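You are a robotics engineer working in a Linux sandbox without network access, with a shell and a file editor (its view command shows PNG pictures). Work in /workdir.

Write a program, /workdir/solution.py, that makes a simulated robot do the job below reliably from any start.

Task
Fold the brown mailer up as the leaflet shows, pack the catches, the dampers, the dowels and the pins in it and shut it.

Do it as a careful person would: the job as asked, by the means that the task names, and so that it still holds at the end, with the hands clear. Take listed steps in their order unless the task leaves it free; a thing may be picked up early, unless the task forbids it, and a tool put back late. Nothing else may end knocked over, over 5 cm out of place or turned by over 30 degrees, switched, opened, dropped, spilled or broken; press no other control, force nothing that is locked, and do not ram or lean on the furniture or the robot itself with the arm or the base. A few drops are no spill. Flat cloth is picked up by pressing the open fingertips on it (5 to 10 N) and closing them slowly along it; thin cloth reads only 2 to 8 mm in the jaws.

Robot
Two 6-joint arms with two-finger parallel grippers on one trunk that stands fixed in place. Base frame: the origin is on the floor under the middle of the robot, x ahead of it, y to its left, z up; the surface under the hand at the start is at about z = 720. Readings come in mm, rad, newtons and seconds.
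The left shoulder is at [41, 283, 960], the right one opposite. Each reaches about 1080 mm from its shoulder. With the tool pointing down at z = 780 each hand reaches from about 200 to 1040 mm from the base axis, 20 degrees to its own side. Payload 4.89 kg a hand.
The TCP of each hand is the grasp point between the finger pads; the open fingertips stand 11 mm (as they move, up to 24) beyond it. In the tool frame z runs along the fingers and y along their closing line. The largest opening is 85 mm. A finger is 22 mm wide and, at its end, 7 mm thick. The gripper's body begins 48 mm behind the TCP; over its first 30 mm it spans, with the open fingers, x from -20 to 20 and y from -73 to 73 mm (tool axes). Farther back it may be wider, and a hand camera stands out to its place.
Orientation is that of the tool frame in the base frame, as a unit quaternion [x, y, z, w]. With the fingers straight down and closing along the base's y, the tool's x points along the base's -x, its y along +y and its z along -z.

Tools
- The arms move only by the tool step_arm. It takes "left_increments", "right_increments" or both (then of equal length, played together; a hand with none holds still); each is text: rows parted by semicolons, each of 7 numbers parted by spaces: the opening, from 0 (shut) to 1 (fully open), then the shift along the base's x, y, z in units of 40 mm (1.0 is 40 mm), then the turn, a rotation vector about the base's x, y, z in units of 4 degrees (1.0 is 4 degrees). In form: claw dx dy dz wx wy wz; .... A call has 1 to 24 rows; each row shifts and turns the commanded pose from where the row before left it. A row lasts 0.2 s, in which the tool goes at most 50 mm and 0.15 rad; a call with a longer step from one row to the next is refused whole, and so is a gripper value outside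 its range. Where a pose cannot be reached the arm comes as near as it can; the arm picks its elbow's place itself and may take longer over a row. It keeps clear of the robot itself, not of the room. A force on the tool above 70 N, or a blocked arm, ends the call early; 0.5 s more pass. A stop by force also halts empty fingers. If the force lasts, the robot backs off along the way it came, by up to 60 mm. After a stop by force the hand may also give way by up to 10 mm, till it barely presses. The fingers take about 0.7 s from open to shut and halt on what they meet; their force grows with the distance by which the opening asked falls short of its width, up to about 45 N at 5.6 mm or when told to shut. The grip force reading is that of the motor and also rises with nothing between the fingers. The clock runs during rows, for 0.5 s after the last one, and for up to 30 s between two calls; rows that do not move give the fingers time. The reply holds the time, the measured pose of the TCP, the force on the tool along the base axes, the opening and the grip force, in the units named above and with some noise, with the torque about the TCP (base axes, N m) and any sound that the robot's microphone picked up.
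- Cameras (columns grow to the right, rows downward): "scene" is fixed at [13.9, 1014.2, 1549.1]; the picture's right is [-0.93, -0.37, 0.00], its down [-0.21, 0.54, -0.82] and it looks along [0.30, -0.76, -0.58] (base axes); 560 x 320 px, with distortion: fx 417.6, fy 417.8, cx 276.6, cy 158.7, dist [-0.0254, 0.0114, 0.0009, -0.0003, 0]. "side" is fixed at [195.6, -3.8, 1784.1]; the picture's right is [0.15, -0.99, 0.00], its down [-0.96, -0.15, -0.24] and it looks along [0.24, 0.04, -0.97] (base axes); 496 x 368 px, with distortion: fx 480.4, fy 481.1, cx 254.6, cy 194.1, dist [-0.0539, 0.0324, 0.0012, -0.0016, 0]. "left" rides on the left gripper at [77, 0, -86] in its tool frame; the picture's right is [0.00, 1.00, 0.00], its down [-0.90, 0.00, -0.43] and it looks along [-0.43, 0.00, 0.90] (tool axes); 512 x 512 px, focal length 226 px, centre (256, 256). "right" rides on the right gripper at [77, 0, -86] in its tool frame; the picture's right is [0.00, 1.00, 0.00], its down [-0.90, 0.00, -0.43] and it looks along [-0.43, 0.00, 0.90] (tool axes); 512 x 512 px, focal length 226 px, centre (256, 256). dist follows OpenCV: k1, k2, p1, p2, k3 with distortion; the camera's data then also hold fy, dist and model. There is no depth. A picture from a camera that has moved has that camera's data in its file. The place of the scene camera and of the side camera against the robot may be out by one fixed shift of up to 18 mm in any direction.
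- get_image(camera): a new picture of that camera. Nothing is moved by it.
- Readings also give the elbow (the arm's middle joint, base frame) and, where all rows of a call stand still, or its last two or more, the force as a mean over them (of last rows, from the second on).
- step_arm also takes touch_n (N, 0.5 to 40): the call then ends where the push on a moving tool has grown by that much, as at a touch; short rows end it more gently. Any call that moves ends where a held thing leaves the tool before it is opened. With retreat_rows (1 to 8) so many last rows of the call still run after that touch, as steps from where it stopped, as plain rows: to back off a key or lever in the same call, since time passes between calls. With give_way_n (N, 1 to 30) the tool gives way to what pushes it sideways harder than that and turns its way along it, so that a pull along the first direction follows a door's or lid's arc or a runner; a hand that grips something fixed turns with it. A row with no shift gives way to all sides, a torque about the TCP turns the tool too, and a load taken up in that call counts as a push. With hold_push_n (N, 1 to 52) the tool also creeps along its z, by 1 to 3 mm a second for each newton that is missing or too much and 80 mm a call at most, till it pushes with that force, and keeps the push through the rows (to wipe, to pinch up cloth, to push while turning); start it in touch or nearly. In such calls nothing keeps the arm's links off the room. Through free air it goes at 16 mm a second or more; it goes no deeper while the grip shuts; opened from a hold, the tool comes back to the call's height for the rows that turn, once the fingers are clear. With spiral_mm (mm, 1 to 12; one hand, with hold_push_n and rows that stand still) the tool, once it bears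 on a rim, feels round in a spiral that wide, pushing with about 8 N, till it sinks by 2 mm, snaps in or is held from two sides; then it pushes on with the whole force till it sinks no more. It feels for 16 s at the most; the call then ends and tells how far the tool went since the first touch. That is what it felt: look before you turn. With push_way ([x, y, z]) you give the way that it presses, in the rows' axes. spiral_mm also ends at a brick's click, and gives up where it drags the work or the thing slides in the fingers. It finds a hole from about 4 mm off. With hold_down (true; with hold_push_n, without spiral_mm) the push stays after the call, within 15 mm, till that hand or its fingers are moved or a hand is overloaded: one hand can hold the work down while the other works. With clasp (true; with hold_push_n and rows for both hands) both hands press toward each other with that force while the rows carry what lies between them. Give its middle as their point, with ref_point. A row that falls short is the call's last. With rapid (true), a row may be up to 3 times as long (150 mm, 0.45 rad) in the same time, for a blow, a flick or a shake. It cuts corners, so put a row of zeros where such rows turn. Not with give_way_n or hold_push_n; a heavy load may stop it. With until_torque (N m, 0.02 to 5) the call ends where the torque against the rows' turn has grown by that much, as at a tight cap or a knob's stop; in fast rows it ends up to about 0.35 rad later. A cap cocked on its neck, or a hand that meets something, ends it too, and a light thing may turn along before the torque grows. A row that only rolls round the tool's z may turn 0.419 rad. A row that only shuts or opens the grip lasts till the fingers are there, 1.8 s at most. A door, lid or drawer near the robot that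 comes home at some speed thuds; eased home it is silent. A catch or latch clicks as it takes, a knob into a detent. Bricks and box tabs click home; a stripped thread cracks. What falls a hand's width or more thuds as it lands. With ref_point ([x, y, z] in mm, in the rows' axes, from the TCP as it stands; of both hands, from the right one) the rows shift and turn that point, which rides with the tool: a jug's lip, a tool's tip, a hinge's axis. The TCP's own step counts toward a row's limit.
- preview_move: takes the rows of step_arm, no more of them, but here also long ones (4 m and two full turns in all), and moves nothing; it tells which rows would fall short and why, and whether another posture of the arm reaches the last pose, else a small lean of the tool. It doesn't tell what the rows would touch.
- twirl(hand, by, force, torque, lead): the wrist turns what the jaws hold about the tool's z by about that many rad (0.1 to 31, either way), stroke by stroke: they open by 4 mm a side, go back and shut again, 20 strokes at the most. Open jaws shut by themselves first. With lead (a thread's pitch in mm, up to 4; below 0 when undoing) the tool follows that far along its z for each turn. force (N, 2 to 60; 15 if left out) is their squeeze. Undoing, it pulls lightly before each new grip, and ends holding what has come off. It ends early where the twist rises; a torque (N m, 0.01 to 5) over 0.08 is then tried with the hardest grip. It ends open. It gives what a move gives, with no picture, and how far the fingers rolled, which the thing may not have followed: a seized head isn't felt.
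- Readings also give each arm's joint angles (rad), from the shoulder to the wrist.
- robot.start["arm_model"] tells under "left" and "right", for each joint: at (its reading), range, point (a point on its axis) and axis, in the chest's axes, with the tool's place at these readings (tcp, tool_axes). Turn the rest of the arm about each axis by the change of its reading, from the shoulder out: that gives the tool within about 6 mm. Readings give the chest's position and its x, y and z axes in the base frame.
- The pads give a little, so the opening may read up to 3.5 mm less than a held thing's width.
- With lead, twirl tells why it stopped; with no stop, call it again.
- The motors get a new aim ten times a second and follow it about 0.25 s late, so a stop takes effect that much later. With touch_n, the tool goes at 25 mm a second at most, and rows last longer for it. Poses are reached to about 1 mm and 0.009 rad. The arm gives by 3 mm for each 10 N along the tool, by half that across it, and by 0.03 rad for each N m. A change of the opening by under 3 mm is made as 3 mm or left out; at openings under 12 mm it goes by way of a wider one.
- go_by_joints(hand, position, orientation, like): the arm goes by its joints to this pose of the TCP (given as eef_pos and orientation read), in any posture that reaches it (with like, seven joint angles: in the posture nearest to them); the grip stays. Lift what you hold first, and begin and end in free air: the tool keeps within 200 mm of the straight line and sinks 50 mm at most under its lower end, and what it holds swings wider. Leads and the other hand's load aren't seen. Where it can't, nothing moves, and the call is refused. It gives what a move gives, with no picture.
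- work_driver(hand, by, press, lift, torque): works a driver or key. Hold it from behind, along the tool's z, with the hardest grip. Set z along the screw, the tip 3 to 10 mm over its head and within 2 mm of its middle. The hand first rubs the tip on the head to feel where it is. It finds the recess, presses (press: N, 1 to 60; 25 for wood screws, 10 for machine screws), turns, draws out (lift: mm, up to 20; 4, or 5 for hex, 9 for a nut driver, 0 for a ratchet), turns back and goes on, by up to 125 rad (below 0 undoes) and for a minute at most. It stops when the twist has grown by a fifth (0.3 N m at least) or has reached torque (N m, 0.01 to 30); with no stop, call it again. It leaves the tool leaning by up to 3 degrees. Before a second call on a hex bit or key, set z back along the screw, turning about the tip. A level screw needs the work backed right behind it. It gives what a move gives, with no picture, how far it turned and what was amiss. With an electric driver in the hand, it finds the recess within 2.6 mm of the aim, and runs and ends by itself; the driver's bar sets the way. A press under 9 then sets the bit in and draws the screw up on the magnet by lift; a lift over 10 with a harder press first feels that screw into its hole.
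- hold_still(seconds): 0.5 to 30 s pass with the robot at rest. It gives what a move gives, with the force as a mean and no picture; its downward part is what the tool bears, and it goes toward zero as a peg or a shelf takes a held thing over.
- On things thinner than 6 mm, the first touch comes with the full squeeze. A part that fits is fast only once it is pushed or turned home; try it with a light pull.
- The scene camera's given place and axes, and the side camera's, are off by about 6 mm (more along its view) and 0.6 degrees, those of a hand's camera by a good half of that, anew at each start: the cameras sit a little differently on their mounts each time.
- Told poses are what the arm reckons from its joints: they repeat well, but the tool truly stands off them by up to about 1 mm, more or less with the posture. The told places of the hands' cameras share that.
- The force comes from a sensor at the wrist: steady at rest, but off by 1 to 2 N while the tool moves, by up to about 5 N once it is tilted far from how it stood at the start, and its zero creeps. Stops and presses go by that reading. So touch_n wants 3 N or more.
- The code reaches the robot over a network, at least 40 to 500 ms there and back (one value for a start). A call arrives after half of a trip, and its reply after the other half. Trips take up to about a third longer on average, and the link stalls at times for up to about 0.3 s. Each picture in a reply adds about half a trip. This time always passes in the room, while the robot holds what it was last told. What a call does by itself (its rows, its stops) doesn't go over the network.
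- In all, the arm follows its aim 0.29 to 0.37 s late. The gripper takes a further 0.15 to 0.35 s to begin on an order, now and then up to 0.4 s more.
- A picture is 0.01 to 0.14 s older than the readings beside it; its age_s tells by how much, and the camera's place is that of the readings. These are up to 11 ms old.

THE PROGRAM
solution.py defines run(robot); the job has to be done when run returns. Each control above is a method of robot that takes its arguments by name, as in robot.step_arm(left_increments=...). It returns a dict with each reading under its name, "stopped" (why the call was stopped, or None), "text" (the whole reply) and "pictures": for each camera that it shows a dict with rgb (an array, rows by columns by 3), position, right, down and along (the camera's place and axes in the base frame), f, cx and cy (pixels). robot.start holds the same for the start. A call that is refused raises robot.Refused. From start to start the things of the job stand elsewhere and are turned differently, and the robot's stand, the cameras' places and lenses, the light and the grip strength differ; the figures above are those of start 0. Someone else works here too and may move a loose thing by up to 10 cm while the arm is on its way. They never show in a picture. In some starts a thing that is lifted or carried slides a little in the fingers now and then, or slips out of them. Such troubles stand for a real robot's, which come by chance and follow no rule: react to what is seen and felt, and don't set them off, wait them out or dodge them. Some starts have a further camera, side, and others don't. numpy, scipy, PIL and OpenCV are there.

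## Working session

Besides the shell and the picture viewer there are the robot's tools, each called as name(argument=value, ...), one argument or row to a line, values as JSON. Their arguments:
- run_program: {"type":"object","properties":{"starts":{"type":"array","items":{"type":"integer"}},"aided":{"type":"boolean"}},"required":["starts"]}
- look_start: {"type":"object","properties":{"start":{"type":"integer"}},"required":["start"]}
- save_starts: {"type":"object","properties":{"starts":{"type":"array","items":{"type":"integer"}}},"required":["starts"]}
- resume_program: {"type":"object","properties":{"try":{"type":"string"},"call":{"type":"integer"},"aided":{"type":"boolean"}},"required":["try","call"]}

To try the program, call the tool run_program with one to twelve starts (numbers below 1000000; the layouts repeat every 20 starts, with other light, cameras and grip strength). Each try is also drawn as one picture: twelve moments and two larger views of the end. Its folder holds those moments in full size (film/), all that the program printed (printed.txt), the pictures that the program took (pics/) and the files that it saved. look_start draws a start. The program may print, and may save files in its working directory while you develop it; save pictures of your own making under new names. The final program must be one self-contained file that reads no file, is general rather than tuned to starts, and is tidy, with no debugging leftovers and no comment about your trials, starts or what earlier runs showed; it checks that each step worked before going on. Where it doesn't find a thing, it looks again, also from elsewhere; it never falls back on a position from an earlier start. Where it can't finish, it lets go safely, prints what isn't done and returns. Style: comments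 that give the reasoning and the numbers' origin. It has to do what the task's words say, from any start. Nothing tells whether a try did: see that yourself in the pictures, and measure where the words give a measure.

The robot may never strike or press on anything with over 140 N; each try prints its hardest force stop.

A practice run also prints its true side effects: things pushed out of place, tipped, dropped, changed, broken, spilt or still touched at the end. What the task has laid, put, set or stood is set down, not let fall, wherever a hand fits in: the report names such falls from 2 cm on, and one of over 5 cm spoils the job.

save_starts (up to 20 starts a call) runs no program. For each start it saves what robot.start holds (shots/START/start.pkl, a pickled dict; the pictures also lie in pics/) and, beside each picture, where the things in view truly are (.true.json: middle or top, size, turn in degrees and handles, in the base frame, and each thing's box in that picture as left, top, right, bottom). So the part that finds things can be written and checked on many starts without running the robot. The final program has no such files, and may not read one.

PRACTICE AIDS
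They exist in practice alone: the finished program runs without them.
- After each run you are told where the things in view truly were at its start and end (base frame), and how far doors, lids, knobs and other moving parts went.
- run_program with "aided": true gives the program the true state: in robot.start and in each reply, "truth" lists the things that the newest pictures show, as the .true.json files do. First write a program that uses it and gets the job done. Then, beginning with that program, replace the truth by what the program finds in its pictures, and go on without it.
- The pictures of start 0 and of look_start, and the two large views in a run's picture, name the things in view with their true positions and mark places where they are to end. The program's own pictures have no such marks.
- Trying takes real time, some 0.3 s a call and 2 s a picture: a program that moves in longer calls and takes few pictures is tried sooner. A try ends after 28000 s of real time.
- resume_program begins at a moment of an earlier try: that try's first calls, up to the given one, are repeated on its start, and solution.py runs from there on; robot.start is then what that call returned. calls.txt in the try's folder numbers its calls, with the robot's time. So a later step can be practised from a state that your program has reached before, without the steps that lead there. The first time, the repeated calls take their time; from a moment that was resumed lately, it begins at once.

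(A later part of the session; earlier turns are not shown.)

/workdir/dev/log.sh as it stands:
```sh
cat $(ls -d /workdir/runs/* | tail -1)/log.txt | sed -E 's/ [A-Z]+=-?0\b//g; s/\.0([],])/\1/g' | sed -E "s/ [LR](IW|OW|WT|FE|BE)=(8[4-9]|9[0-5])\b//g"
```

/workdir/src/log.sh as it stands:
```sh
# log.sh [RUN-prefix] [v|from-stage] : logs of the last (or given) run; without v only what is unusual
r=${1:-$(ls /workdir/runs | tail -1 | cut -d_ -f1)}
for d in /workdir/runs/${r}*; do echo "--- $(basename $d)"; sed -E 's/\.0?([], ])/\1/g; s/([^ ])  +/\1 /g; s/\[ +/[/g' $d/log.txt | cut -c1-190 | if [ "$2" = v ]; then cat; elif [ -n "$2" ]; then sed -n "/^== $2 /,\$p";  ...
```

```bash
cd /workdir; cat src/c_lay.py
```

```text
# ---------------------------------------------------------------- the scene, and laying the blank ready

HULL = flat(cv2.convexHull(np.vstack(MAILER.outlines(dict(x=0, y=0, yaw=0)))[:, :2].astype('f4'))[:, 0])
HUB = vec(0, 45, 0)           # the middle of the smallest circle round the blank
PLACE = dict(x=8, y=8, yaw=4)


def distances(places, outlines):
    """How far each place lies outside the nearest of these outlines."""
    outlines = [outline[:, :2].astype('f4') for outline in outlines]
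    return vec(*(min(-cv2.pointPolygonTest(outline, (x, y), True) for outline in outlines) for x, y in places))


class Scene:
    """What is known of the table, the mailer and the cartons."""

    def __init__(self, robot):
        self.rig = Rig(robot)
        self.left, self.right = self.hands = self.rig.hands
        self.cartons, self.packed = make_cartons(), set()
        self.state = self.table = self.bench = self.stand = self.holder = None

    @property
    def box(self): return Frame.of(self.state)

    @staticmethod
    def rise(hand, speed=220):
        """Go straight up, over everything: the upright lid is 215 high, and the leaflet 265."""
        hand.point = vec(*END)
        return hand.by(BASE, (0, 0, max(0, 290 - hand.aim(BASE)[2])), speed=speed)

    def overlook(self, x, y, turn, lean=0, z=320):
        """Pictures from high above, with the cameras turned outward by this much."""
        for hand in self.hands:
            self.rise(hand).to(BASE, (x, -hand.side * y, z), 180 + hand.side * turn, (0, -hand.side * lean), 85, END, 220).wait()
        self.rig.run()
        return self.rig.shoot()

    def survey(self):
        """Find everything. The blank also serves to calibrate the cameras, seen with them turned three ways."""
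        shots = []
        for x, y in ((0, 0), (-60, 90), (70, -40)):
            shots += self.overlook(450 + x, 220 + y, 0) + self.overlook(560 + x, 190 + y, -90, 20, 300)
            shots += self.overlook(640 + x, 220 + y, 90)
            state = search_mailer(shots[-6:], dict(x=540, y=0, yaw=0), 260, 180)
            self.state, tally = fit(MAILER, state, PLACE, shots, [s.card for s in shots], (12, 7, 4, 3, 3), calibrate=1)
            self.table = Table(shots)
            missing = [c.name for c in self.cartons if not c.find(shots, self.table.places(6))]
            missing += ['mailer'] * (agreement(tally) < .7) + ['leaflet'] * (not self.table.found)
            trace(self, 'survey', tally, shots); print(self.left.mount, self.right.mount, self.table.front, self.table.left, self.table.right, vec(*self.table.dbg[1].values()), missing)  #D
            if not missing:
                return self.choose_bench()
        raise Snag('cannot find the ' + ', '.join(missing))

    def choose_bench(self):
        """The blank is folded between the arms, lid away from the robot, its front edge 25 mm onto the table.

        Low, leaning hands clear the chest from x = 275 on (the floor's middle at 384), and easily from 470 on."""
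        nearest = max(self.table.front + 134, 384)

        def cost(place):
            x, y = place
            gap = self.table.gap(Frame(x, y, -90).out(HULL)).min()
            return 5 * max(0, 16 - gap) + .1 * abs(y) + .3 * abs(x - max(nearest, 470))

        x, y = min(lattice(nearest, nearest + 50, -80, 80, 5), key=cost)
        # With its walls up the mailer needs less room, and then stands as near to the easy distance as the table allows.
        self.bench, self.stand = Frame(x, y, -90), Frame(max(self.table.front + 85, 470), 0, -90)
        print('bench', x, y, self.table.gap(self.bench.out(HULL)).min())  #D

    def review(self):
        """Find the flat blank and the cartons anew: any of them may have been moved."""
        shots = []
        for x, y, turn in ((190, 250, 90), (130, 220, 0), (330, 330, 90)):
            shots += self.overlook(max(self.table.front + x, 450), y, turn)
            state = search_mailer(shots, self.state, 140, 60)
            state, tally = fit(MAILER, state, PLACE, shots, [s.card for s in shots])
            missing = [c.name for c in self.cartons if not c.find(shots, self.table.places(6))]
            trace(self, 'review', tally, shots, state)  #D
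            if agreement(tally) > .7:
                self.state = state
                if not missing:
                    return
        raise Snag('cannot find the ' + ', '.join(missing or ['mailer']))

    # ------------------------------------------------------------ cartons

    def hand_for(self, place): return self.left if place[1] > self.bench.origin[1] else self.right

    @staticmethod
    def hand_balls(frame, lean, place):
        """Middles and radii that cover the open hand at a carton, leaning toward its camera."""
        R = frame.R @ attitude(-90, 0, -lean)
        return [np.array(part) for part in zip(*balls(sum(hand_rods(85), []), frame.out(place) - 16 * R[:, 2], R))]

    def clears_mailer(self, hand_balls):
        """The standing mailer counts as two blocks: the tray, and the lid with its wings and some room behind."""
        middles, radii = hand_balls
        points = self.box.into(middles)
        return self.state.get('back', 0) < 50 or all(
            (np.linalg.norm(points - np.clip(points, low, high), axis=1) > radii).all()
            for low, high in (((-102, -58, 0), (102, 58, 60)), ((-137, 48, 55), (137, 90, 220))))

    def fits(self, hand, frame, lean, place=(0, 0, 8)):
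        """Can the open hand stand at a carton like this, clear of the leaflet, the mailer and the robot itself?"""
        middles, radii = hand_balls = self.hand_balls(frame, lean, place)
        return (hand.can_reach(frame.out(place), frame.R @ attitude(-90, 0, -lean))
                and (self.table.gap(middles) > radii).all() and self.clears_mailer(hand_balls))

    @staticmethod
    def grip_frame(carton):
        """The carton's frame, turned so that a hand with spin -90 has its camera on the robot's side."""
        return Frame(carton.state['x'], carton.state['y'], 180 + carton.state['yaw'] % 180)

    def spot(self, carton):
        """Look at a carton from straight above, where its coloured sides don't show, till it is seen lying there."""
        for _ in range(4):
            frame = self.grip_frame(carton)
            hand = self.hand_for(frame.origin)
            # The camera stands 77 mm beside the tool's axis and 110 mm back, so a lean of 15 degrees moves it by 30.
            views = [(y, z, lean) for z in (130, 250)
                     for y, lean in ((77, 0), (47, -15), (17, -30), (107, 15), (30, 0), (30, 15), (0, 25), (-30, 15))]
            y, z, lean = next(((y, z, lean) for y, z, lean in views if self.fits(hand, frame, lean, (0, y, z))), views[-1])
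            self.travel(hand, frame, (0, y, z), -90, (0, -lean), 85).settle()
            near = self.table.places(5)
            near = near[np.linalg.norm(near - frame.origin[:2], axis=1) < 160]
            if not carton.find(self.rig.shoot(hand), near):
                x = self.table.front + 150
                need(any(carton.find(self.overlook(max(x, 450), y, turn), self.table.places(6))
                         for y, turn in ((300, 90), (330, 0), (180, 0))), 'cannot find the ' + carton.name)
            elif math.dist(frame.origin, carton.frame.origin) < 20:
                trace_carton(self, carton)  #D
                return hand
        raise Snag('the %s will not lie still' % carton.name)

    def travel(self, hand, frame, place, spin, lean, w, point=END):
        """Go to a place; over everything, unless it is near."""
        hand.point = vec(*END)
        here, there = hand.aim(BASE), BASE.into(frame.out(place))
        if math.dist(here[:2], there[:2]) > 130:
            self.rise(hand)
            R = frame.R @ attitude(spin, *lean)
            top = next((z for z in range(290, 150, -20) if hand.can_reach(frame.out((*place[:2], z)), R)), 150)
            hand.to(frame, (*place[:2], top), spin, lean, w, speed=220)
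        return hand.to(frame, place, spin, lean, w, point)

    def take(self, hand, carton, lean):
        """Grip a carton by its ends, the fingertips 10 mm down its sides, and lift it over the others."""
        frame = self.grip_frame(carton)
        hand.to(frame, (0, 0, 60), -90, (0, -lean), min(carton.length + 20, 85), (0, 0, reach(carton.length)))
        hand.to(frame, (0, 0, 28), speed=80).settle()
        hand.to(frame, (0, 0, 8), speed=15).wait().run(touch_n=8)
        if hand.at(frame)[2] < 10:
            # 6 mm short of the width gives the full squeeze.
            hand.wait(5, carton.length - 7).run()
            print('grip', carton.name, hand.width, self.rig.last[hand.name + '_grasp_force'])  #D
            if self.holds(hand, carton):
                hand.to(frame, (0, 0, 36), speed=60)
                return True
            hand.wait(4, 85).settle()
        hand.to(frame, (0, 0, 100))
        return False

    @staticmethod
    def holds(hand, carton): return abs(hand.width - carton.length) < 3.6

    def carry(self, hand, carton):
        """Run the path with a carton in the hand, and tell whether it is still there."""
        try:
            hand.wait().run(carrying=True)
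        except Snag:
            if self.holds(hand, carton) and 'left the tool' not in str(self.rig.last['stopped']):
                raise
        if self.holds(hand, carton):
            return True
        hand.by(BASE, (0, 0, 70)).run()
        return False

    def keep_free(self, path):
        """Outlines that the blank sweeps on its way, and those in which the hands work low or round the upright lid."""
        outlines = [frame.out(HULL) for frame in path]
        # The blank goes 74 mm toward the robot while its back wall is folded.
        outlines += [self.bench.out(HULL), self.bench.out(HULL - (0, 74, 0)), self.stand.out(HULL)]
        return outlines + [self.stand.out(flat(rectangle(-340, 340, -70, 40))),
                           self.stand.out(flat([(-255, 0), (255, 0), (255, 110), (190, 175), (-190, 175), (-255, 110)]))]

    def in_the_way(self, carton, outlines):
        frame = self.grip_frame(carton)
        # No carton reaches farther than 40 mm from its middle.
        return (distances([frame.origin[:2]], outlines)[0] < 50
                or not self.fits(self.hand_for(frame.origin), frame, 15))

    def park(self, carton, outlines):
        """Set a carton down on the nearest free place from which it can be packed."""
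        hand = self.spot(carton)
        start = self.grip_frame(carton)
        lean = next((lean for lean in (0, 15, -15, -30) if self.fits(hand, start, lean)), 0)
        places = self.table.places(20, 75)
        for other in self.cartons:
            if other is not carton:
                places = places[np.linalg.norm(places - other.frame.origin[:2], axis=1) > 110]
        places = sorted(places[distances(places, outlines) > 65], key=lambda place: math.dist(place, start.origin[:2]))
        goals = (Frame(x, y, -90) for x, y in places if self.hand_for((x, y)) is hand)
        goal = next((goal for goal in goals if self.table.gap(np.linspace(start.origin, goal.origin, 9)[2:]).min() > 70
                     and all(self.fits(hand, goal, angle) for angle in (lean, 20))), None)
        need(goal, 'no free place for the ' + carton.name)
        print('park', carton.name, start.origin[:2], goal.origin[:2], lean)  #D
        if self.take(hand, carton, lean) and self.carry(hand.to(goal, (0, 0, 36), -90, (0, -lean)), carton):
            hand.to(goal, (0, 0, 18), speed=40).run(carrying=True)
            hand.to(goal, (0, 0, 7.5), speed=10).wait().run(touch_n=6)
            hand.wait(4, min(carton.length + 16, 85)).settle().by(BASE, (0, 0, 80))
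            carton.state = goal.state

    # ------------------------------------------------------------ sliding the blank

    def plan_slide(self):
        """Frames that take the blank to the bench, drawn toward the robot wherever the leaflet is in the way."""
        start, goal = self.box, self.bench
        turn, shift = wrap(goal.yaw - start.yaw), goal.out(HUB) - start.out(HUB)
        n = math.ceil(max(abs(turn) / 3, np.linalg.norm(shift) / 10))
        gap = min(14, *(self.table.gap(frame.out(HULL)).min() - 1 for frame in (start, goal)))

        def frame(k, pull):
            yaw = start.yaw + turn * k / n
            return Frame(*(start.out(HUB) + shift * k / n - turn_z(yaw) @ HUB)[:2] - (pull, 0), yaw)

        pulls = [next(pull for pull in range(0, 400, 2) if self.table.gap(frame(k, pull).out(HULL)).min() >= gap)
                 for k in range(n + 1)]
        return [frame(k, pull) for k, pull in enumerate(pulls)]

    @staticmethod
    def nook(hand, cage, play, z=0):
        """The arguments of Hand.to that stand one finger in the corner between an ear and a side; the hands take opposite
        corners. A finger's sloping back would ride up on the board, so its pad faces the side, and a lean lifts the other."""
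        (u, v), spin, w = -hand.side * vec(*cage[:2]), cage[2], 50
        place = u * (144.5 + 11 + play), v * (55.5 + BALL + play), BALL + z
        return place, spin, (0, 8 * v), w, (0, -v * cos(spin) * (w / 2 + BALL), reach(w) - BALL)

    def stroke(self, path, cage):
        """The part of the path that the hands can do in this cage, uncrossed and with the wrists within 135 degrees."""
        spin = (cage[2] + path[0].yaw) % 360 - 180
        for k, frame in enumerate(path):
            nooks = [self.nook(hand, cage, 7) for hand in self.hands]
            left, right = tips = [frame.out(nook[0]) for nook in nooks]
            if (left[1] - right[1] < 110 or abs(spin + frame.yaw - path[0].yaw) > 135 or not all(
                    hand.can_reach(tip, frame.R @ attitude(cage[2], *nook[2])) for hand, tip, nook in zip(self.hands, tips, nooks))):
                return path[:k]
        return path

    def slide(self, path):
        """Cage the blank between two fingertips, with play so that it isn't squeezed, and move it along."""
        # Of equally good cages, the one whose pads push in the sense of the turn is best.
        cage = max(((u, v, spin) for u in (1, -1) for v in (1, -1) for spin in (0, 180)),
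                   key=lambda cage: (len(self.stroke(path, cage)), -cage[0] * cage[1] * (path[-1].yaw - path[0].yaw)))
        path = self.stroke(path, cage)
        print('stroke', cage, len(path), path and vec(*path[-1].origin[:2], path[-1].yaw))  #D
        need(len(path) > 1, 'cannot get at the blank')

        def both(frame, play, heights, **how):
            for hand, z in zip(self.hands, heights):
                hand.to(frame, *self.nook(hand, cage, play, z), **how)

        start = path[0]
        for hand in self.hands:
            self.travel(hand, start, *self.nook(hand, cage, 7, 70)).wait()
        self.rig.run()
        shots = self.rig.shoot()
        state, tally = fit(MAILER, self.state, PLACE, shots, [s.card for s in shots], calibrate=.3)
        trace(self, 'cage', tally, shots, state)  #D
        if agreement(tally) < .6 or math.dist(Frame.of(state).origin, start.origin) > 8:
            return
        # Feel for the table, unless the finger is beyond its edge: a tip that is 2 mm too high would pass over the board.
        start = Frame.of(state)
        for z, speed in ((20, 80), (5, 25), (-2, 5)):
            both(start, 7, (z, z), speed=speed)
        self.left.wait(), self.right.rest()
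        heights = [max(hand.at(start)[2] - BALL, -.5) for hand in self.hands]
        print('table', vec(*heights)); self.left.tare(); self.right.tare()  #D
        if max(heights) < 2:
            both(start, 7, heights, steps=1)
            both(start, 1.5, heights, steps=2)
            for before, frame in zip(path, path[1:]):
                both(frame, 1.5, heights, steps=math.ceil(math.dist(before.origin, frame.origin) / 14))
            self.left.wait(); self.right.rest(); rep(self.left, frame); rep(self.right, frame)  #D
            both(path[-1], 6, heights, steps=3)
            self.state.update(path[-1].state)
        for hand in self.hands:
            hand.by(BASE, (0, 0, 40), speed=80)
        self.rig.run()

    def lay_out(self):
        """Bring the blank to the bench, and first the cartons out of its way."""
        for _ in range(12):
            ready = math.dist(self.box.origin, self.bench.origin) < 8 and abs(wrap(self.box.yaw + 90)) < 4
            path = [self.box] if ready else self.plan_slide()
            outlines = self.keep_free(path)
            blocking = [carton for carton in self.cartons if self.in_the_way(carton, outlines)]
            if ready and not blocking:
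                return
            # The farthest goes first, and so leaves the nearer places to the others.
            for carton in sorted(blocking, key=lambda carton: -abs(carton.state['y'])):
                self.park(carton, outlines)
            if not blocking:
                self.slide(path)
            self.review()
        raise Snag('the blank does not come to its place')
```

```bash
cd /workdir; sed -n 1,250p src/d_fold.py
```

```text
# ---------------------------------------------------------------- folding, packing and shutting

HINGE = vec(54, BOARD / 2)    # (y, z) of the back wall's crease
LID_HINGE = vec(54, 56.6)     # the lid's crease, once the back wall stands
SKIN = BALL + BOARD / 2       # from the middle of a fingertip to the middle of the board that it touches
PUSH = 45                     # the x at which the lid is pushed: near the hand that holds, or the mailer would turn
GRIP = 25                     # the x at which the front wall is taken: clear of its thumb notch
HOLD = 35                     # the same where the other hand works inside the mailer, and needs room


def front_edge(back, front=0):
    """The front wall's edge while the back wall lies flat and the two creases stand at these angles."""
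    return vec(GRIP, *(HINGE + polar(108, 180 - back) + polar(55, 180 - back - front)))


class Job(Scene):
    """The steps of the leaflet. Each is written for the right side, and mirrored by the hand's side s."""

    def angle(self, *name): return self.state.get(name if name[1:] else name[0], 0)
    def locked(self, s): return self.angle('inner', s) == 90

    def look(self, folded=(), height=190, hands=None):
        """Find the mailer anew with the free hands. folded gives the angles expected of creases that have been worked."""
        hands = hands or [hand for hand in self.hands if hand is not self.holder]
        for hand in hands:
            # The camera then stands over the mailer's middle line, and sees past the ears of both walls.
            hand.to(self.box, (hand.side * 200, 77, height), -90, (hand.side * 30, 0), 0, END).wait()
        self.rig.run()
        shots = self.rig.shoot(*hands)
        cards = [shot.card for shot in shots]
        state = expected = {**self.state, **dict(folded)}
        slack = {**PLACE, **{name: 4 for name in MAILER.panels if name != 'floor' and state.get(name) != 90}}
        for _ in range(2):
            state = fit(MAILER, state, slack, shots, cards, (12, 6))[0]
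            for name in dict(folded):
                state[name] = scan_fold(shots, state, name, range(0, 126, 5))
            state, tally = fit(MAILER, state, slack, shots, cards, (7, 4, 3), .3 * (len(hands) - 1))
            trace(self, 'look', tally, shots, state)  #D
            if agreement(tally) > .6:
                self.state = state
                return
            state = search_mailer(shots, expected, 140, 50)
        raise Snag('the mailer is not where and as it should be')

    def press(self, hand, place, spin, lean, newtons):
        """Bear down on a place with the shut fingers. The arm gives by 1 mm for 3 N along the tool, or 6 N across."""
        box, place = self.box, vec(*place)
        hand.to(box, place + (0, 0, 20), spin, lean, 0, TIP).wait(3).run().tare()
        hand.to(box, place + (0, 0, 9), speed=25).to(box, place + (0, 0, 2), speed=6).rest()
        for _ in range(5):
            x, y, z = hand.force(box)
            if abs(z - newtons) < 3 and math.hypot(x, y) < 2.5:
                break
            hand.by(box, (x / 6, y / 6, (z - newtons) / 3) if z > 2 else (0, 0, -4), speed=6).rest()
        rep(hand, box, 'press')  #D
        need(hand.force(box)[2] > newtons / 2 and hand.at(box)[2] > place[2] - 2, 'found nothing to press on')

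    def pinched(self, hand, what):
        if hand.width > 1.5 * BOARD:
            hand.wait(4).run()                                # the fingers may have begun late
        rep(hand, self.box, what)  #D
        need(BOARD - 1.2 < hand.width < 2 * BOARD - .5, 'did not get hold of the ' + what)

    # ------------------------------------------------------------ the back and front walls

    def lift_front(self):
        """Nothing gets under flat board. So one hand pins the back wall, and a pad of the other lifts the front edge
        by friction, far enough to leave the crease between them bent."""
        box, hand, w = self.box, self.right, 60
        self.left.to(box, (GRIP - 10, 72, 80), 180, (-30, 0), 0, TIP)
        hand.to(box, (GRIP, -117, 80), 0, (0, -4), w, (0, w / 2 + BALL, reach(w) - BALL)).run()
        self.press(self.left, (GRIP - 10, 72, BOARD), 180, (-30, 0), 20)
        hand.to(box, (GRIP, -117, 9)).wait(3).run().tare()
        hand.to(box, (GRIP, -117, 1.8), speed=5).rest()
        z = hand.at(box)[2] - 1
        rep(hand, box, 'table')  #D
        for y in np.arange(-114, -102, .7):
            if hand.to(box, (GRIP, y, z), speed=5).rest().force(box)[1] < -7:
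                break
        rep(hand, box, 'edge')  #D
        # The push grows to about 14 N as the crease stiffens, and the pad leans back to stay under the edge.
        for back in np.interp(np.arange(1, 31), range(0, 31, 6), (0, 2, 6, 12, 18, 25)):
            inward = y + 109 + np.interp(back, (2, 20), (0, 5))
            place = front_edge(back, min(.45 * back, 9)) + (0, *polar(inward, -1.2 * back)) + (0, 0, z - .5)
            hand.to(box, place, lean=(0, -np.interp(back, (.5, 6), (4, 34))), speed=12, rate=15)
        hand.rest()
        rep(hand, box, 'lifted')  #D
        need(hand.force(box)[1] < -4, 'the front edge slipped off the finger')
        hand.to(box, (GRIP, -130, 30), speed=40)

    def fold_back(self):
        """Fold the back wall's crease upside down: wall and lid stay on the table, and the floor is turned over them."""
        if self.angle('back') > 50:
            return
        self.lay_out()
        self.lift_front()
        box, hand, w = self.box, self.right, 50
        hand.to(box, (GRIP, -122, 14), 0, (0, -34), w, (0, w / 2, reach(w) - 12), 60)
        for back in range(4, 56, 3):
            hand.to(box, front_edge(back, 3), speed=50)
        # The fingers go 63 mm in, past the front wall onto the floor, so that the front crease is held flat.
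        hand.to(box, front_edge(55), lean=(0, -35), point=(0, (w - BOARD) / 2, 24 - 63), speed=40)
        hand.to(box, front_edge(55), w=14, point=(0, (14 - BOARD) / 2, 24 - 63), steps=4).wait()
        hand.to(box, front_edge(55), w=0, point=(0, 0, 24 - 63), steps=2).wait(4).run()
        self.pinched(hand, 'floor')
        self.left.by(box, (0, 0, 12), speed=30).by(box, (-80, 40, 40)).to(box, (-300, 0, 200), -90, (0, 0)).run()
        # 135 degrees is as far as it goes, for the ears then meet the sides. The hand needs room from the leaflet for that.
        hand.to(box, (GRIP, 54, 1), lean=(0, 0), point=(0, 0, 124)).to(box, (GRIP, -20, 1), speed=60)
        hand.to(box, (GRIP, -20, .5), lean=(0, 45), rate=25).rest()
        self.pinched(hand, 'floor')
        hand.to(box, (GRIP, -20, 1.5), lean=(0, 0)).to(box, (GRIP, 54, 1.5), speed=60)
        # Take hold of the front wall alone, and lay the floor down by it: the back wall and the lid rise.
        hand.wait(3, 16).settle().to(box, (GRIP, 54, 109.5), point=(0, 0, 44), speed=60).wait(5, 0).run()
        self.pinched(hand, 'front wall')
        for back in range(85, -1, -5):
            lean = 0, np.interp(back, (0, 50, 90), (-10, -40, 0))
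            hand.to(box, (GRIP, *(HINGE + polar(108, 180 - back))), lean=lean, speed=60)
        stand = self.stand
        hand.to(stand, (GRIP, -54, 2), 0, (0, 0), speed=60).to(stand, (GRIP, -54, .5), lean=(0, 45), rate=25).wait()
        hand.to(stand, (GRIP, -54, .5), lean=(0, 0)).rest()
        self.pinched(hand, 'front wall')
        self.holder = hand
        self.state.update(stand.state, front=90)
        self.look({'back': 65})
        need(self.angle('back') > 50, 'the back wall does not stand')

    def pinch_front(self, hand):
        """Hold the mailer by its front wall, upright and pressed lightly on the table."""
        box, s = self.box, hand.side
        hand.to(box, (s * HOLD, -62, 95), -90 + 90 * s, (s * 15, 0), 44, END).settle()
        hand.to(box, (s * HOLD, -59, 22), speed=60).to(box, (s * HOLD, -54, 22), w=0, steps=5).wait()
        hand.by(box, (0, 0, -.7)).rest()
        self.pinched(hand, 'front wall')
        self.holder, self.state['front'] = hand, 90

    def hold_front(self, hand):
        """Make this hand the holder, and bring the mailer back to its stand if it has wandered."""
        if self.holder is hand:
            return
        if self.holder:
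            self.let_go()
        self.pinch_front(hand)
        s, stand = hand.side, self.stand
        if math.dist(self.box.origin, stand.origin) > 15 or abs(wrap(self.box.yaw - stand.yaw)) > 4:
            hand.to(stand, (s * HOLD, -54, 21.5), -90 + 90 * s, (s * 15, 0), speed=50, rate=15).rest()
            self.state.update(stand.state)
            self.look()

    def let_go(self, next_holder=None):
        hand, self.holder = self.holder, next_holder
        hand.point = vec(*END)
        hand.wait(4, 36).settle().by(self.box, (hand.side * 15, -5, 80)).to(self.box, (hand.side * 220, -20, 200), -90, (0, 0)).run()
        self.look({'front': 88 if self.locked(1) else 68})

    # ------------------------------------------------------------ the ears and the sides

    def fold_ears(self, hand):
        """Wipe both ears of one side round to 165 degrees with the shut fingers, so that they stay square.

        An ear that stood out farther would overhang the side and bear it down. With a lean of 50 degrees the hand's
        upper knuckle passes 20 mm outside the lid's wing."""
        s = hand.side
        for t, name in ((-1, 'front ear'), (1, 'back ear')):
            if self.angle(name, s) < 55:
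                self.hold_front(hand.other)
                box, wall = self.box, 90 if t < 0 else self.angle('back')
                hand.to(box, (s * 210, t * 90, 70), -90, (s * 50, 0), 0, KNOB).settle().to(box, (s * 133, t * 88, 24))
                for a in np.linspace(-10, 165, 19):
                    u, v = polar(34, a) + polar(14, a - 90)
                    hand.to(box, (s * (95 + u), t * (54 + (20 * cos(wall) - v) / sin(wall)), 24), speed=40)
                hand.wait().to(box, (s * 72, t * 8, 30), speed=80).to(box, (s * 100, t * 8, 85), speed=100)
                hand.to(box, (s * 200, t * 8, 85))
        self.look({('front ear', s): 88, ('back ear', s): 88})
        need(min(self.angle('front ear', s), self.angle('back ear', s)) >= 55, 'an ear is not folded in')

    def raise_side(self, hand):
        """The holder lifts the front edge, while the back edge stays down. That lets a finger under a side, to push it up."""
        s, holder = hand.side, hand.other
        if self.angle('outer', s) > 31:
            return
        self.hold_front(holder)
        box, y = self.box, -34
        hand.to(box, (s * 245, y, 50), -90, (s * 45, 0), 0, KNOB).settle().to(box, (s * 235, y, 13), speed=60).run()
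        # 42 mm leave 30 under the side, for a finger that is 22 high. The wall tilts along, to spare its crease,
        # and the mailer comes forward, to keep the sinking lid off the leaflet.
        crease, lift, tilt = vec(0, -54, 0), vec(0, -8, 42), vec(-10, 0, 0)
        holder.by(box, lift, speed=50).swing(box, crease + lift, tilt).rest()
        peek(self, 'rock'); rep(holder, box)  #D
        hand.to(box, (s * 198, y, 15), speed=60).run()
        holder.swing(box, crease + lift, -tilt).by(box, -lift, speed=50)
        hand.wait(3)
        for a in range(15, 96, 5):
            x, z = (98, BOARD / 2) + polar(92, a) + polar(11.3, a - 90)
            hand.to(box, (s * x, y, z), speed=50)
        hand.wait().to(box, (s * 200, y, 110), speed=80).run()
        self.look({('outer', s): 40})
        need(self.angle('outer', s) > 31, 'a side wall has not risen')

    def hold_lid(self, hand):
        """Take the sagging lid by its flap and bring it upright, and the back wall with it."""
        box, s, x = self.box, hand.side, hand.side * 50
        y, z = box.into(MAILER.outlines(self.state)[list(MAILER.panels).index('flap')][4])[1:] - HINGE
        sag = math.degrees(math.atan2(z, y))
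        print('sag', sag)  #D

        def on_lid(r, a): return (x, *(HINGE + polar(r, a)))

        hand.to(box, (s * 200, 60, 260), -90 + 90 * s, (0, 10), 60, END).to(box, on_lid(235, sag), lean=(0, 15)).settle()
        hand.to(box, on_lid(180, sag), speed=80).to(box, on_lid(175, 75), speed=60)
        hand.to(box, on_lid(150, 75), w=30, steps=4).to(box, on_lid(150, 75), w=0, steps=4).wait(3)
        hand.swing(box, (0, *HINGE), (15, 0, 0)).rest().tare().by(box, (0, 0, -4), speed=6).rest()
        self.pinched(hand, 'lid')
        self.state.update(back=89, lid=0, flap=0)

    def span(self, hand, inner, outer, steps):
        """Put the ends of the two pads at these places."""
        s, jaw = hand.side, vec(*outer) - inner
        w, skew = np.linalg.norm(jaw), math.degrees(math.atan2(-jaw[1], jaw[0]))
        lean = polar(math.degrees(math.asin(-jaw[2] / w)), -skew) * (s, 1)
        return hand.to(self.box, (inner + jaw / 2) * (s, 1, 1), -90 - s * skew, lean, w, (0, 0, reach(w)), steps=steps)

    def roll_side(self, hand, lid_hand=None):
        """One finger pushes the side up and its inner wall over the ears; the other then backs the outer wall.

        The ears pass under the wall's top only if the front and the back wall both are upright. On the first side
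        the other hand has to hold the back, so the jaws stand skew and the outer pad pushes the front corner home."""
        s, box = hand.side, self.box
        need(self.angle('outer', s) > 28, 'the side has sunk')
        y, jaw = -10, vec(56, 0, -16)
        inner, w = vec(228, y, 110), np.linalg.norm(jaw)
        hand.to(box, (inner + jaw / 2) * (s, 1, 1), -90, (s * 16, 0), w, (0, 0, reach(w))).settle()
        self.span(hand, vec(228, y, 26), (228, y, 26) + jaw, 5)
        for a in range(24, 91, 3):
            if a > 45:
                # By the top of the arc the outer finger is well clear of the front wall, which leans out by 25 mm, or the side.
                y, jaw = (y - 17 / 15, jaw + vec(-45, -65, -20) / 15) if lid_hand else (y, jaw + vec(14, 0, -10) / 15)
            x, z = (98, BOARD / 2) + polar(114, a) + (np.interp(a, (30, 90), (14, 19)), np.interp(a, (30, 90), (-18, -26)))
            self.span(hand, vec(x, y, z), (x, y, z) + jaw, 2 if a == 24 else 1)
        for a in range(95, 136 if lid_hand else 171, 5):
            x, z = (95, 56.6) + polar(np.interp(a, (90, 135, 170), (33, 30, 37)), a) + polar(np.interp(a, (90, 135, 170), (19, 12, 5)), a - 90)
            inner = vec(x, y, z)
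            self.span(hand, inner, inner + jaw, 1)
        hand.wait()
        if lid_hand:
            self.span(hand, inner + (0, 19, 0), (91, -56, 46), 10).rest()
            self.span(hand, vec(70, 0, 66), (92.4, -57, 44), 8).rest()
            self.span(hand, vec(64, -4, 42), (92.6, -57.5, 40), 6).rest()
            peek(self, 'deeper'); rep(hand, box)  #D
```

```bash
cd /workdir; sed -n 251,470p src/d_fold.py
```

```text
            # The outer pad, 22 mm wide, rolls round the corner till the jaws are square to the wall.
            for skew, along, z in ((50, -5, 32), (40, 1, 30), (30, 7, 30), (15, 13, 30), (0, 19, 30)):
                out = polar(1, -skew)
                outer = (99.35, -55) + polar(along, 90 - skew) - (.5 + max(0, along - 11) * sin(skew) / cos(skew)) * out
                inner = outer - out * (outer[0] + 11 * sin(skew) - 74) / cos(skew)
                self.span(hand, vec(*inner, z), (*outer, z), 4)
            y = -36
        else:
            self.span(hand, inner, (99, y, 49), 5).wait(4)
            self.span(hand, vec(64, y, 42), (99, y, 40), 6).rest()
            rep(hand, box, 'deeper')  #D
            self.span(hand, vec(74, y, 30), (99, y, 30), 4)
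        # The tabs drag on the floor for the last 20 degrees, so the inner wall is pushed home by its lower edge.
        for inner, outer, z, steps in ((65, 100, 12, 5), (65, 100, 6, 3), (80, 99.5, 6, 6), (91.5, 98, 6, 6)):
            self.span(hand, vec(inner, y, z), (outer, y, z), steps).wait(2 * (z == 6))
        hand.wait(5, 0).run()
        rep(hand, box, 'clamp'); peek(self, 'clamp')  #D
        need(7 < hand.width < 12.5, 'the inner wall has not come down')

    def press_top(self, hand, y):
        """Press on a rolled wall with about 20 N, to make its tabs click into their slots. The hand leans off the lid."""
        box, x = self.box, hand.side * 93
        hand.to(box, (x, y, 72), -90, (0, -8 if y < 0 else -20), 0, END).wait(3).settle().tare()
        hand.to(box, (x, y, 61), speed=20).to(box, (x, y, 51), speed=5).rest()
        rep(hand, box, 'top')  #D
        hand.by(box, (0, 0, 25), speed=60).run()

    def lock_side(self, hand):
        s, other = hand.side, hand.other
        if self.locked(s):
            return
        self.raise_side(hand)
        clicks = self.rig.clicks
        if self.locked(-s):
            self.hold_front(other)
            self.roll_side(hand)
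        else:
            self.hold_front(hand)
            self.hold_lid(other)
            self.let_go(other)
            self.roll_side(hand, other)
            self.holder = None
            other.wait(4, 40).settle().by(self.box, (0, 0, 75)).to(self.box, (-s * 120, -62, 230), lean=(-s * 15, 0))
            self.pinch_front(other)
        hand.point = vec(*END)
        hand.wait(6, 14).wait(2, 24).settle().by(self.box, (0, 0, 66))
        for y in (-10, 22, -28):
            self.press_top(hand, y)
            if self.rig.clicks >= clicks + 2:
                break
        hand.to(self.box, (s * 200, -10, 130))
        need(self.rig.clicks >= clicks + 2, 'the tabs have not clicked home')
        self.state.update({(name, s): 90 for name in ('outer', 'top', 'inner', 'front ear', 'back ear')})
        self.look({'back': 88})

    # ------------------------------------------------------------ the cartons

    def pack(self, carton):
        """The cartons lie in one layer, two by two. Open fingers don't fit between them and the walls, so each is let go
        with the fingertips just over its neighbours, 8 mm above the floor."""
        if carton.name in self.packed:
            return
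        if self.holder:
            self.let_go()
        hand = self.spot(carton)
        s = math.copysign(1, self.box.into(carton.frame.origin)[0])
        if not all(self.clears_mailer(self.hand_balls(self.grip_frame(carton), 15, (0, 0, z))) for z in (8, 60)):
            # It has come to lie by the mailer, which then makes room.
            self.rise(hand).run()
            self.stand = Frame(*self.box.out((-s * 80, 0, 0))[:2], -90)
            self.hold_front(hand.other)
            self.let_go()
            hand = self.spot(carton)
        self.look(hands=[hand.other])
        need(self.take(hand, carton, 15), 'did not get hold of the ' + carton.name)
        box, (x, y) = self.box, carton.slot
        u, v, z = hand.aim(box)
        if v > 0:
            # Low over the table, and round the wings, which reach out to 133.
            hand.to(box, (s * max(abs(u), 235), v, z)).to(box, (s * 230, 0, z), -90, (0, -15))
        if v > 0 or abs(u) > 165:
            hand.to(box, (s * 165, -15, z), -90, (0, -15))
        hand.by(box, (0, 0, 78 - z), speed=100).to(box, (x, y - 6, 78), -90, (0, -15)).to(box, (x, y, 50), speed=60)
        need(self.carry(hand, carton), 'lost the ' + carton.name)
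        hand.to(box, (x, y, 19.5), speed=20).wait().run(touch_n=6)
        rep(hand, box, 'put')  #D
        hand.wait(4, carton.length + 4).settle().by(box, (0, -20, 80))
        hand.to(box, (-hand.side * 50, -30, 130), -90 + 90 * hand.side, (0, 0), 0, END, rate=40).settle()
        need(carton.shows(self.rig.shoot(hand), Frame(*box.out((x, y, 0))[:2], box.yaw)), 'the %s are not in the mailer' % carton.name)
        if carton.name in NEW: print(box.into(SEEN[carton.name]['centre']) - (x, y, 0), SEEN[carton.name]['tilt'])  #D
        self.packed.add(carton.name)
        hand.to(box, (hand.side * 230, -30, 190), -90, speed=220, rate=40)

    # ------------------------------------------------------------ the lid

    def fold_wing(self, hand, gap):
        """The front finger wipes the wing round, and the jaws then clamp it back against the lid, to this gap."""
        box, s, w, z = self.box, hand.side, 40, 112
        hand.to(box, (s * 200, 100, 190), -90 + 90 * s, (s * 55, 0), w, (0, 0, reach(w))).settle().to(box, (s * 120, 95, z))
        for a in range(-10, 101, 10):
            x, y = (87, 54 + w / 2 + BALL) + polar(30, -a) + polar(10, 90 - a)
            hand.to(box, (s * x, y, z), speed=40)
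        hand.wait().to(box, (s * 58, 49, z), speed=40).wait().to(box, (s * 58, 42.5, z), w=26, steps=3).wait()
        hand.to(box, (s * 58, 54 + BOARD / 2 - max(gap, BOARD) / 2, z), w=gap, steps=5).wait(4).run()
        rep(hand, box, 'wing')  #D

    def fold_lid(self):
        """The wings are folded to stand square. The flap gets less: its spring against the front wall keeps the lid shut."""
        left, right = self.hands
        self.look({'lid': self.angle('lid')})
        box = self.box
        # The flap is folded second, so if it is bent the right wing is too, and then needs no hold on the lid.
        straight = self.angle('flap') < 20
        if straight:
            up = polar(1, self.angle('back') + self.angle('lid'))
            left.to(box, (-120, 40, 260), 180, (-15, 0), 50, END).to(box, (-40, *(LID_HINGE + 195 * up))).settle()
            left.to(box, (-10, *(LID_HINGE + 130 * up)), speed=80).to(box, (-10, 54, 148), speed=60)
            left.wait(6, 0).by(box, (0, 0, -1.5)).rest()
            self.pinched(left, 'lid')
        self.fold_wing(right, 0)
        if straight:
            left.wait(4, 40).settle().by(box, (-25, 0, 95)).run()
        right.by(box, (0, 0, -1.5))
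        left.to(box, (0, 85, 250), 180, (-15, 0), 0, TIP).settle().to(box, (0, 70, 197), speed=80)
        for a in range(0, 113, 8):
            left.to(box, (0, *((54, 161.2) + polar(36, 90 + a) + polar(SKIN, a))), speed=30)
        left.wait().to(box, (0, 10, 240), speed=80).to(box, (-200, 60, 250))
        self.fold_wing(left, 10)
        for hand in self.hands:
            hand.wait(4, 24)
        self.rig.run()
        for hand in self.hands:
            hand.wait()
        self.rig.run()
        for hand in self.hands:
            hand.resync().by(box, (hand.side * 82, 0, 57), speed=80)
        self.look({('wing', -1): 95, ('wing', 1): 100, 'flap': 55})
        need(min(self.angle('wing', -1), self.angle('wing', 1)) > 84 and self.angle('flap') > 35, 'the wings or the flap stand out')

    def straddle(self, hand, slope, flap, away=0, **how):
        """Fingertips on the lid and on the flap, 30 mm to either side of their crease, or that far away from there."""
        crease = LID_HINGE + polar(104.6, 180 - slope)
        a = crease + polar(30, -slope) + polar(SKIN, 90 - slope)
        b = crease + polar(30, 180 - slope + flap) + polar(SKIN, 90 - slope + flap)
        w, lean = np.linalg.norm(a - b) - 2 * BALL, slope - flap / 2
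        middle = (a + b) / 2 + polar(away, 90 - lean)
        return hand.to(self.box, (PUSH, *middle), 180, (0, lean), w, (0, 0, reach(w) - BALL), **how)

    def shut(self):
        """One hand holds the mailer down. The other lowers the lid, with the flap bent to 113 degrees, at which its edge
        passes 8 mm behind the front wall."""
        box, hand = self.box, self.left
        slope = min(90, 180 - self.angle('back') - self.angle('lid'))

        def push_lid(slope, lean, above=0, **how):
            place = LID_HINGE + polar(74.6, 180 - slope) + polar(SKIN, 90 - slope) + polar(above, 90 - lean)
            return hand.to(box, (PUSH, *place), 180, (0, lean), point=(0, hand.w / 2 + BALL, reach(hand.w) - BALL), **how)

        self.right.to(box, (200, -30, 150), -90, (40, 0), 0, TIP)
        hand.to(box, (-150, 40, 230), 180, (0, 10), 80, END)
        self.press(self.right, (96, -30, 58), -90, (40, 0), 18)
        lean = min(25, slope)
        push_lid(slope + 3, lean, 190 - 1.2 * slope).settle()
        push_lid(slope + 3, lean, 15, speed=80)
        if slope > 28:
            # The far finger first draws the lid forward, for at the upright lid a straddling hand would be out of reach.
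            for slope in np.linspace(slope, min(slope, 56), 12):
                push_lid(slope, lean, speed=40)
            self.straddle(hand, slope, 45, steps=6).wait()
            self.straddle(hand, slope, 70, steps=3).wait()
            self.straddle(hand, slope - 2, 92, steps=4).wait(3)
            self.straddle(hand, slope - 4, 113, steps=4).wait(4).run()
            peek(self, 'bent'); rep(hand, box)  #D
            need(hand.width < hand.w + 2.5, 'the flap does not bend')
            for slope in np.linspace(slope - 6, 22, 10):
                self.straddle(hand, slope, 113, steps=1 if slope > 40 else 2)
            hand.rest()
            peek(self, 'in'); rep(hand, box)  #D
            need(hand.at(box)[2] - hand.aim(box)[2] < 3.5, 'the flap has not entered')
        # From here the finger on the lid pushes alone.
        for slope in np.linspace(slope - 1, 0, 8):
            push_lid(slope, 0, speed=20, rate=25)
        hand.wait().by(box, (0, 0, -3), speed=5).rest()
        rep(hand, box, 'shut')  #D
        hand.by(box, (0, 0, 60), speed=40).run()
        self.right.by(box, (0, 0, 10), speed=30).by(box, (60, 0, 60))
        self.look({'flap': 89, 'lid': 89})
        if self.angle('lid') > 70:
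            # From low down, each degree of the lid moves its far edge by 5 mm against the table.
            self.look({'lid': 89}, 100)
        need(self.angle('lid') > 85, 'the lid does not stay shut')

    # ------------------------------------------------------------ after a snag

    def release(self):
        """Let go of whatever is held, and draw both hands straight up. A carton is set down first."""
        self.holder = None
        for hand in self.hands:
            hand.path, hand.point = [], vec(*END)
        for hand in self.hands:
            hand.resync()
            if hand.width > 45 and self.rig.last[hand.name + '_grasp_force'] > 12:
                hand.by(BASE, (0, 0, min(0, 4 - hand.aim(BASE)[2])), speed=20).wait().run(touch_n=6)
            hand.wait(5, min(hand.width + 16, 85) if hand.width > 1 else 0).settle()
            self.rise(hand, 80).run()

    def recover(self):
        """Clear the hands, and see how things stand."""
        self.release()
        if self.angle('back') > 50:
            self.look({'front': 88 if self.locked(1) else 68,
                       **{name: angle for name, angle in self.state.items() if name in MAILER.panels and 20 < angle != 90}})
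        elif self.bench:
            self.review()
```

```bash
cd /workdir; sh src/log.sh 064_start50 14; sh src/log.sh 064_start45 14;  sh src/log.sh 064_start46 14; sh src/log.sh 064_start40 14
```

```text
--- 064_start50
== 14 shutting the lid at call 288
  r press [-0.8 2.2 4.8] F [-2 -1 16] 0.0
#296 bent [1.1 -0.5 1 ] BW91 L37 TF112
  l [0.3 0.1 2 ] F [-0 -3 5] 35.1
#299 in [1.1 -0.5 1 ] L66
  l [0.8 -1 1.5] F [-0 -3 2] 35.9
  l shut [0.7 -0 0.5] F [0 1 3] 34.3
#304 look [504 1.5 -89.9] ag 0.96 [-1 -0.1 -0.4] Li83 Fl81 | L90 TF89
#307 look [504.2 1.8 -89.9] ag 0.95 [-1.2 0.1 -0.3] 
shutting the lid: the lid does not stay shut
SNAG
#312 snag [1.2 -0 0.3] 
#319 look [504.3 1.5 -90 ] ag 0.96 [-1.1 0.1 -0.5] 
  r press [0.8 1.7 6.8] F [-1 0 17] 0.0
  l shut [0.5 0.9 0.8] F [-0 -0 1] 80.5
#331 look [504 1.5 -90 ] ag 0.96 [-1.1 -0.1 -0.4] Fl90 
#334 look [504.2 1.5 -89.9] ag 0.96 [-1.1 0 -0.3] 
shutting the lid: the lid does not stay shut
SNAG
#339 snag [1.1 -0 0.3] 
#346 look [504.1 1.4 -90 ] ag 0.96 [-0.9 -0 -0.4] Fl81 
  r press [-0.4 1.2 5.5] F [-1 -1 18] 0.0
  l shut [-0.5 -0.2 1 ] F [-0 -0 1] 80.5
#358 look [504 1.5 -90 ] ag 0.97 [-1.1 -0.2 -0.4] Fl90 
#361 look [504.2 1.5 -89.9] ag 0.94 [-1 0.1 -0.4] 
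The mailer is folded, packed and shut.
--- 064_start45
== 14 shutting the lid at call 289
  r press [-1.1 1.7 5.8] F [-1 -1 18] 0.0
NOTE #296 ['r21 (left hand): the held thing left the tool]
#299 bent [-0.9 0.8 0.4] BW91 L37 TF112
  l [-0 -0.2 0.6] F [-1 -3 4] 34.8
#302 in [-1.2 0.8 0.4] L66
  l [-0 -0.4 -0.1] F [1 -3 3] 35.5
  l shut [0 0.9 -1 ] F [-1 1 3] 34.4
#307 look [545.7 -2.2 -88.1] ag 0.97 [0.1 -1.2 -0 ] Li83 Fl81 | L91 TF88
#310 look [545.8 -2.6 -88.1] ag 0.97 [0.5 -1.1 -0 ] 
shutting the lid: the lid does not stay shut
SNAG
#315 snag [-0.5 1.1 0 ] 
#322 look [545.8 -2.3 -88.1] ag 0.97 [0.1 -1.1 -0.1] 
  r press [-0.2 1.2 6.3] F [-2 -0 16] 0.0
  l shut [-0.4 0 -0.5] F [0 0 0] 80.4
#334 look [545.6 -2.3 -88.1] ag 0.97 [0.2 -1.3 -0 ] 
#337 look [545.3 -2.2 -88.1] ag 0.97 [0 -1.6 -0 ] 
The mailer is folded, packed and shut.
--- 064_start46
== 14 shutting the lid at call 251
  r press [-0.2 0.9 -2.1] F [-1 -1 1] 0.0
shutting the lid: found nothing to press on
SNAG
#263 snag [-9.6 0.6 -1.3] 
#270 look [488 10.9 -91.2] ag 0.97 [0.3 1.1 -0.2] Lw109 
  r press [0.4 1 6.5] F [-0 0 18] 0.0
#280 bent [-0.6 -1.1 0.3] L36 TF113
  l [-0.4 -0.2 2.2] F [1 -2 5] 34.6
#283 in [-0.8 -1 0.1] L65
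  l [-0 -0.9 1.9] F [0 -4 2] 35.7
  l shut [0.3 0.8 0.9] F [0 2 3] 34.6
#288 look [487.6 13.8 -91.4] ag 0.96 [0.5 0.7 -0.3] Li83 Fl90 | L90 TF90
#291 look [487.1 13.8 -91.4] ag 0.98 [0.5 0.2 -0.2] 
The mailer is folded, packed and shut.
--- 064_start40
== 14 shutting the lid at call 269
  r press [-0 1.8 7 ] F [-1 -2 17] 0.0
#279 bent [-0.6 -0.8 0.9] BW91 L38 TF112
  l [-1.5 -0.8 1.9] F [-1 -3 5] 35.1
#282 in [-0.6 0.1 0.5] L66
  l [-1.1 -1.1 1.2] F [1 -3 2] 35.9
NOTE #283 ['r6 (left hand): the held thing left the tool]
  l shut [0.1 0.2 0.2] F [0 1 3] 34.8
#288 look [482.1 3 -88.7] ag 0.96 [-0.1 -0.8 0 ] Li83 Fl90 | L91 TF89
#291 look [482.2 3 -88.8] ag 0.97 [-0 -0.7 0 ] 
The mailer is folded, packed and shut.
```

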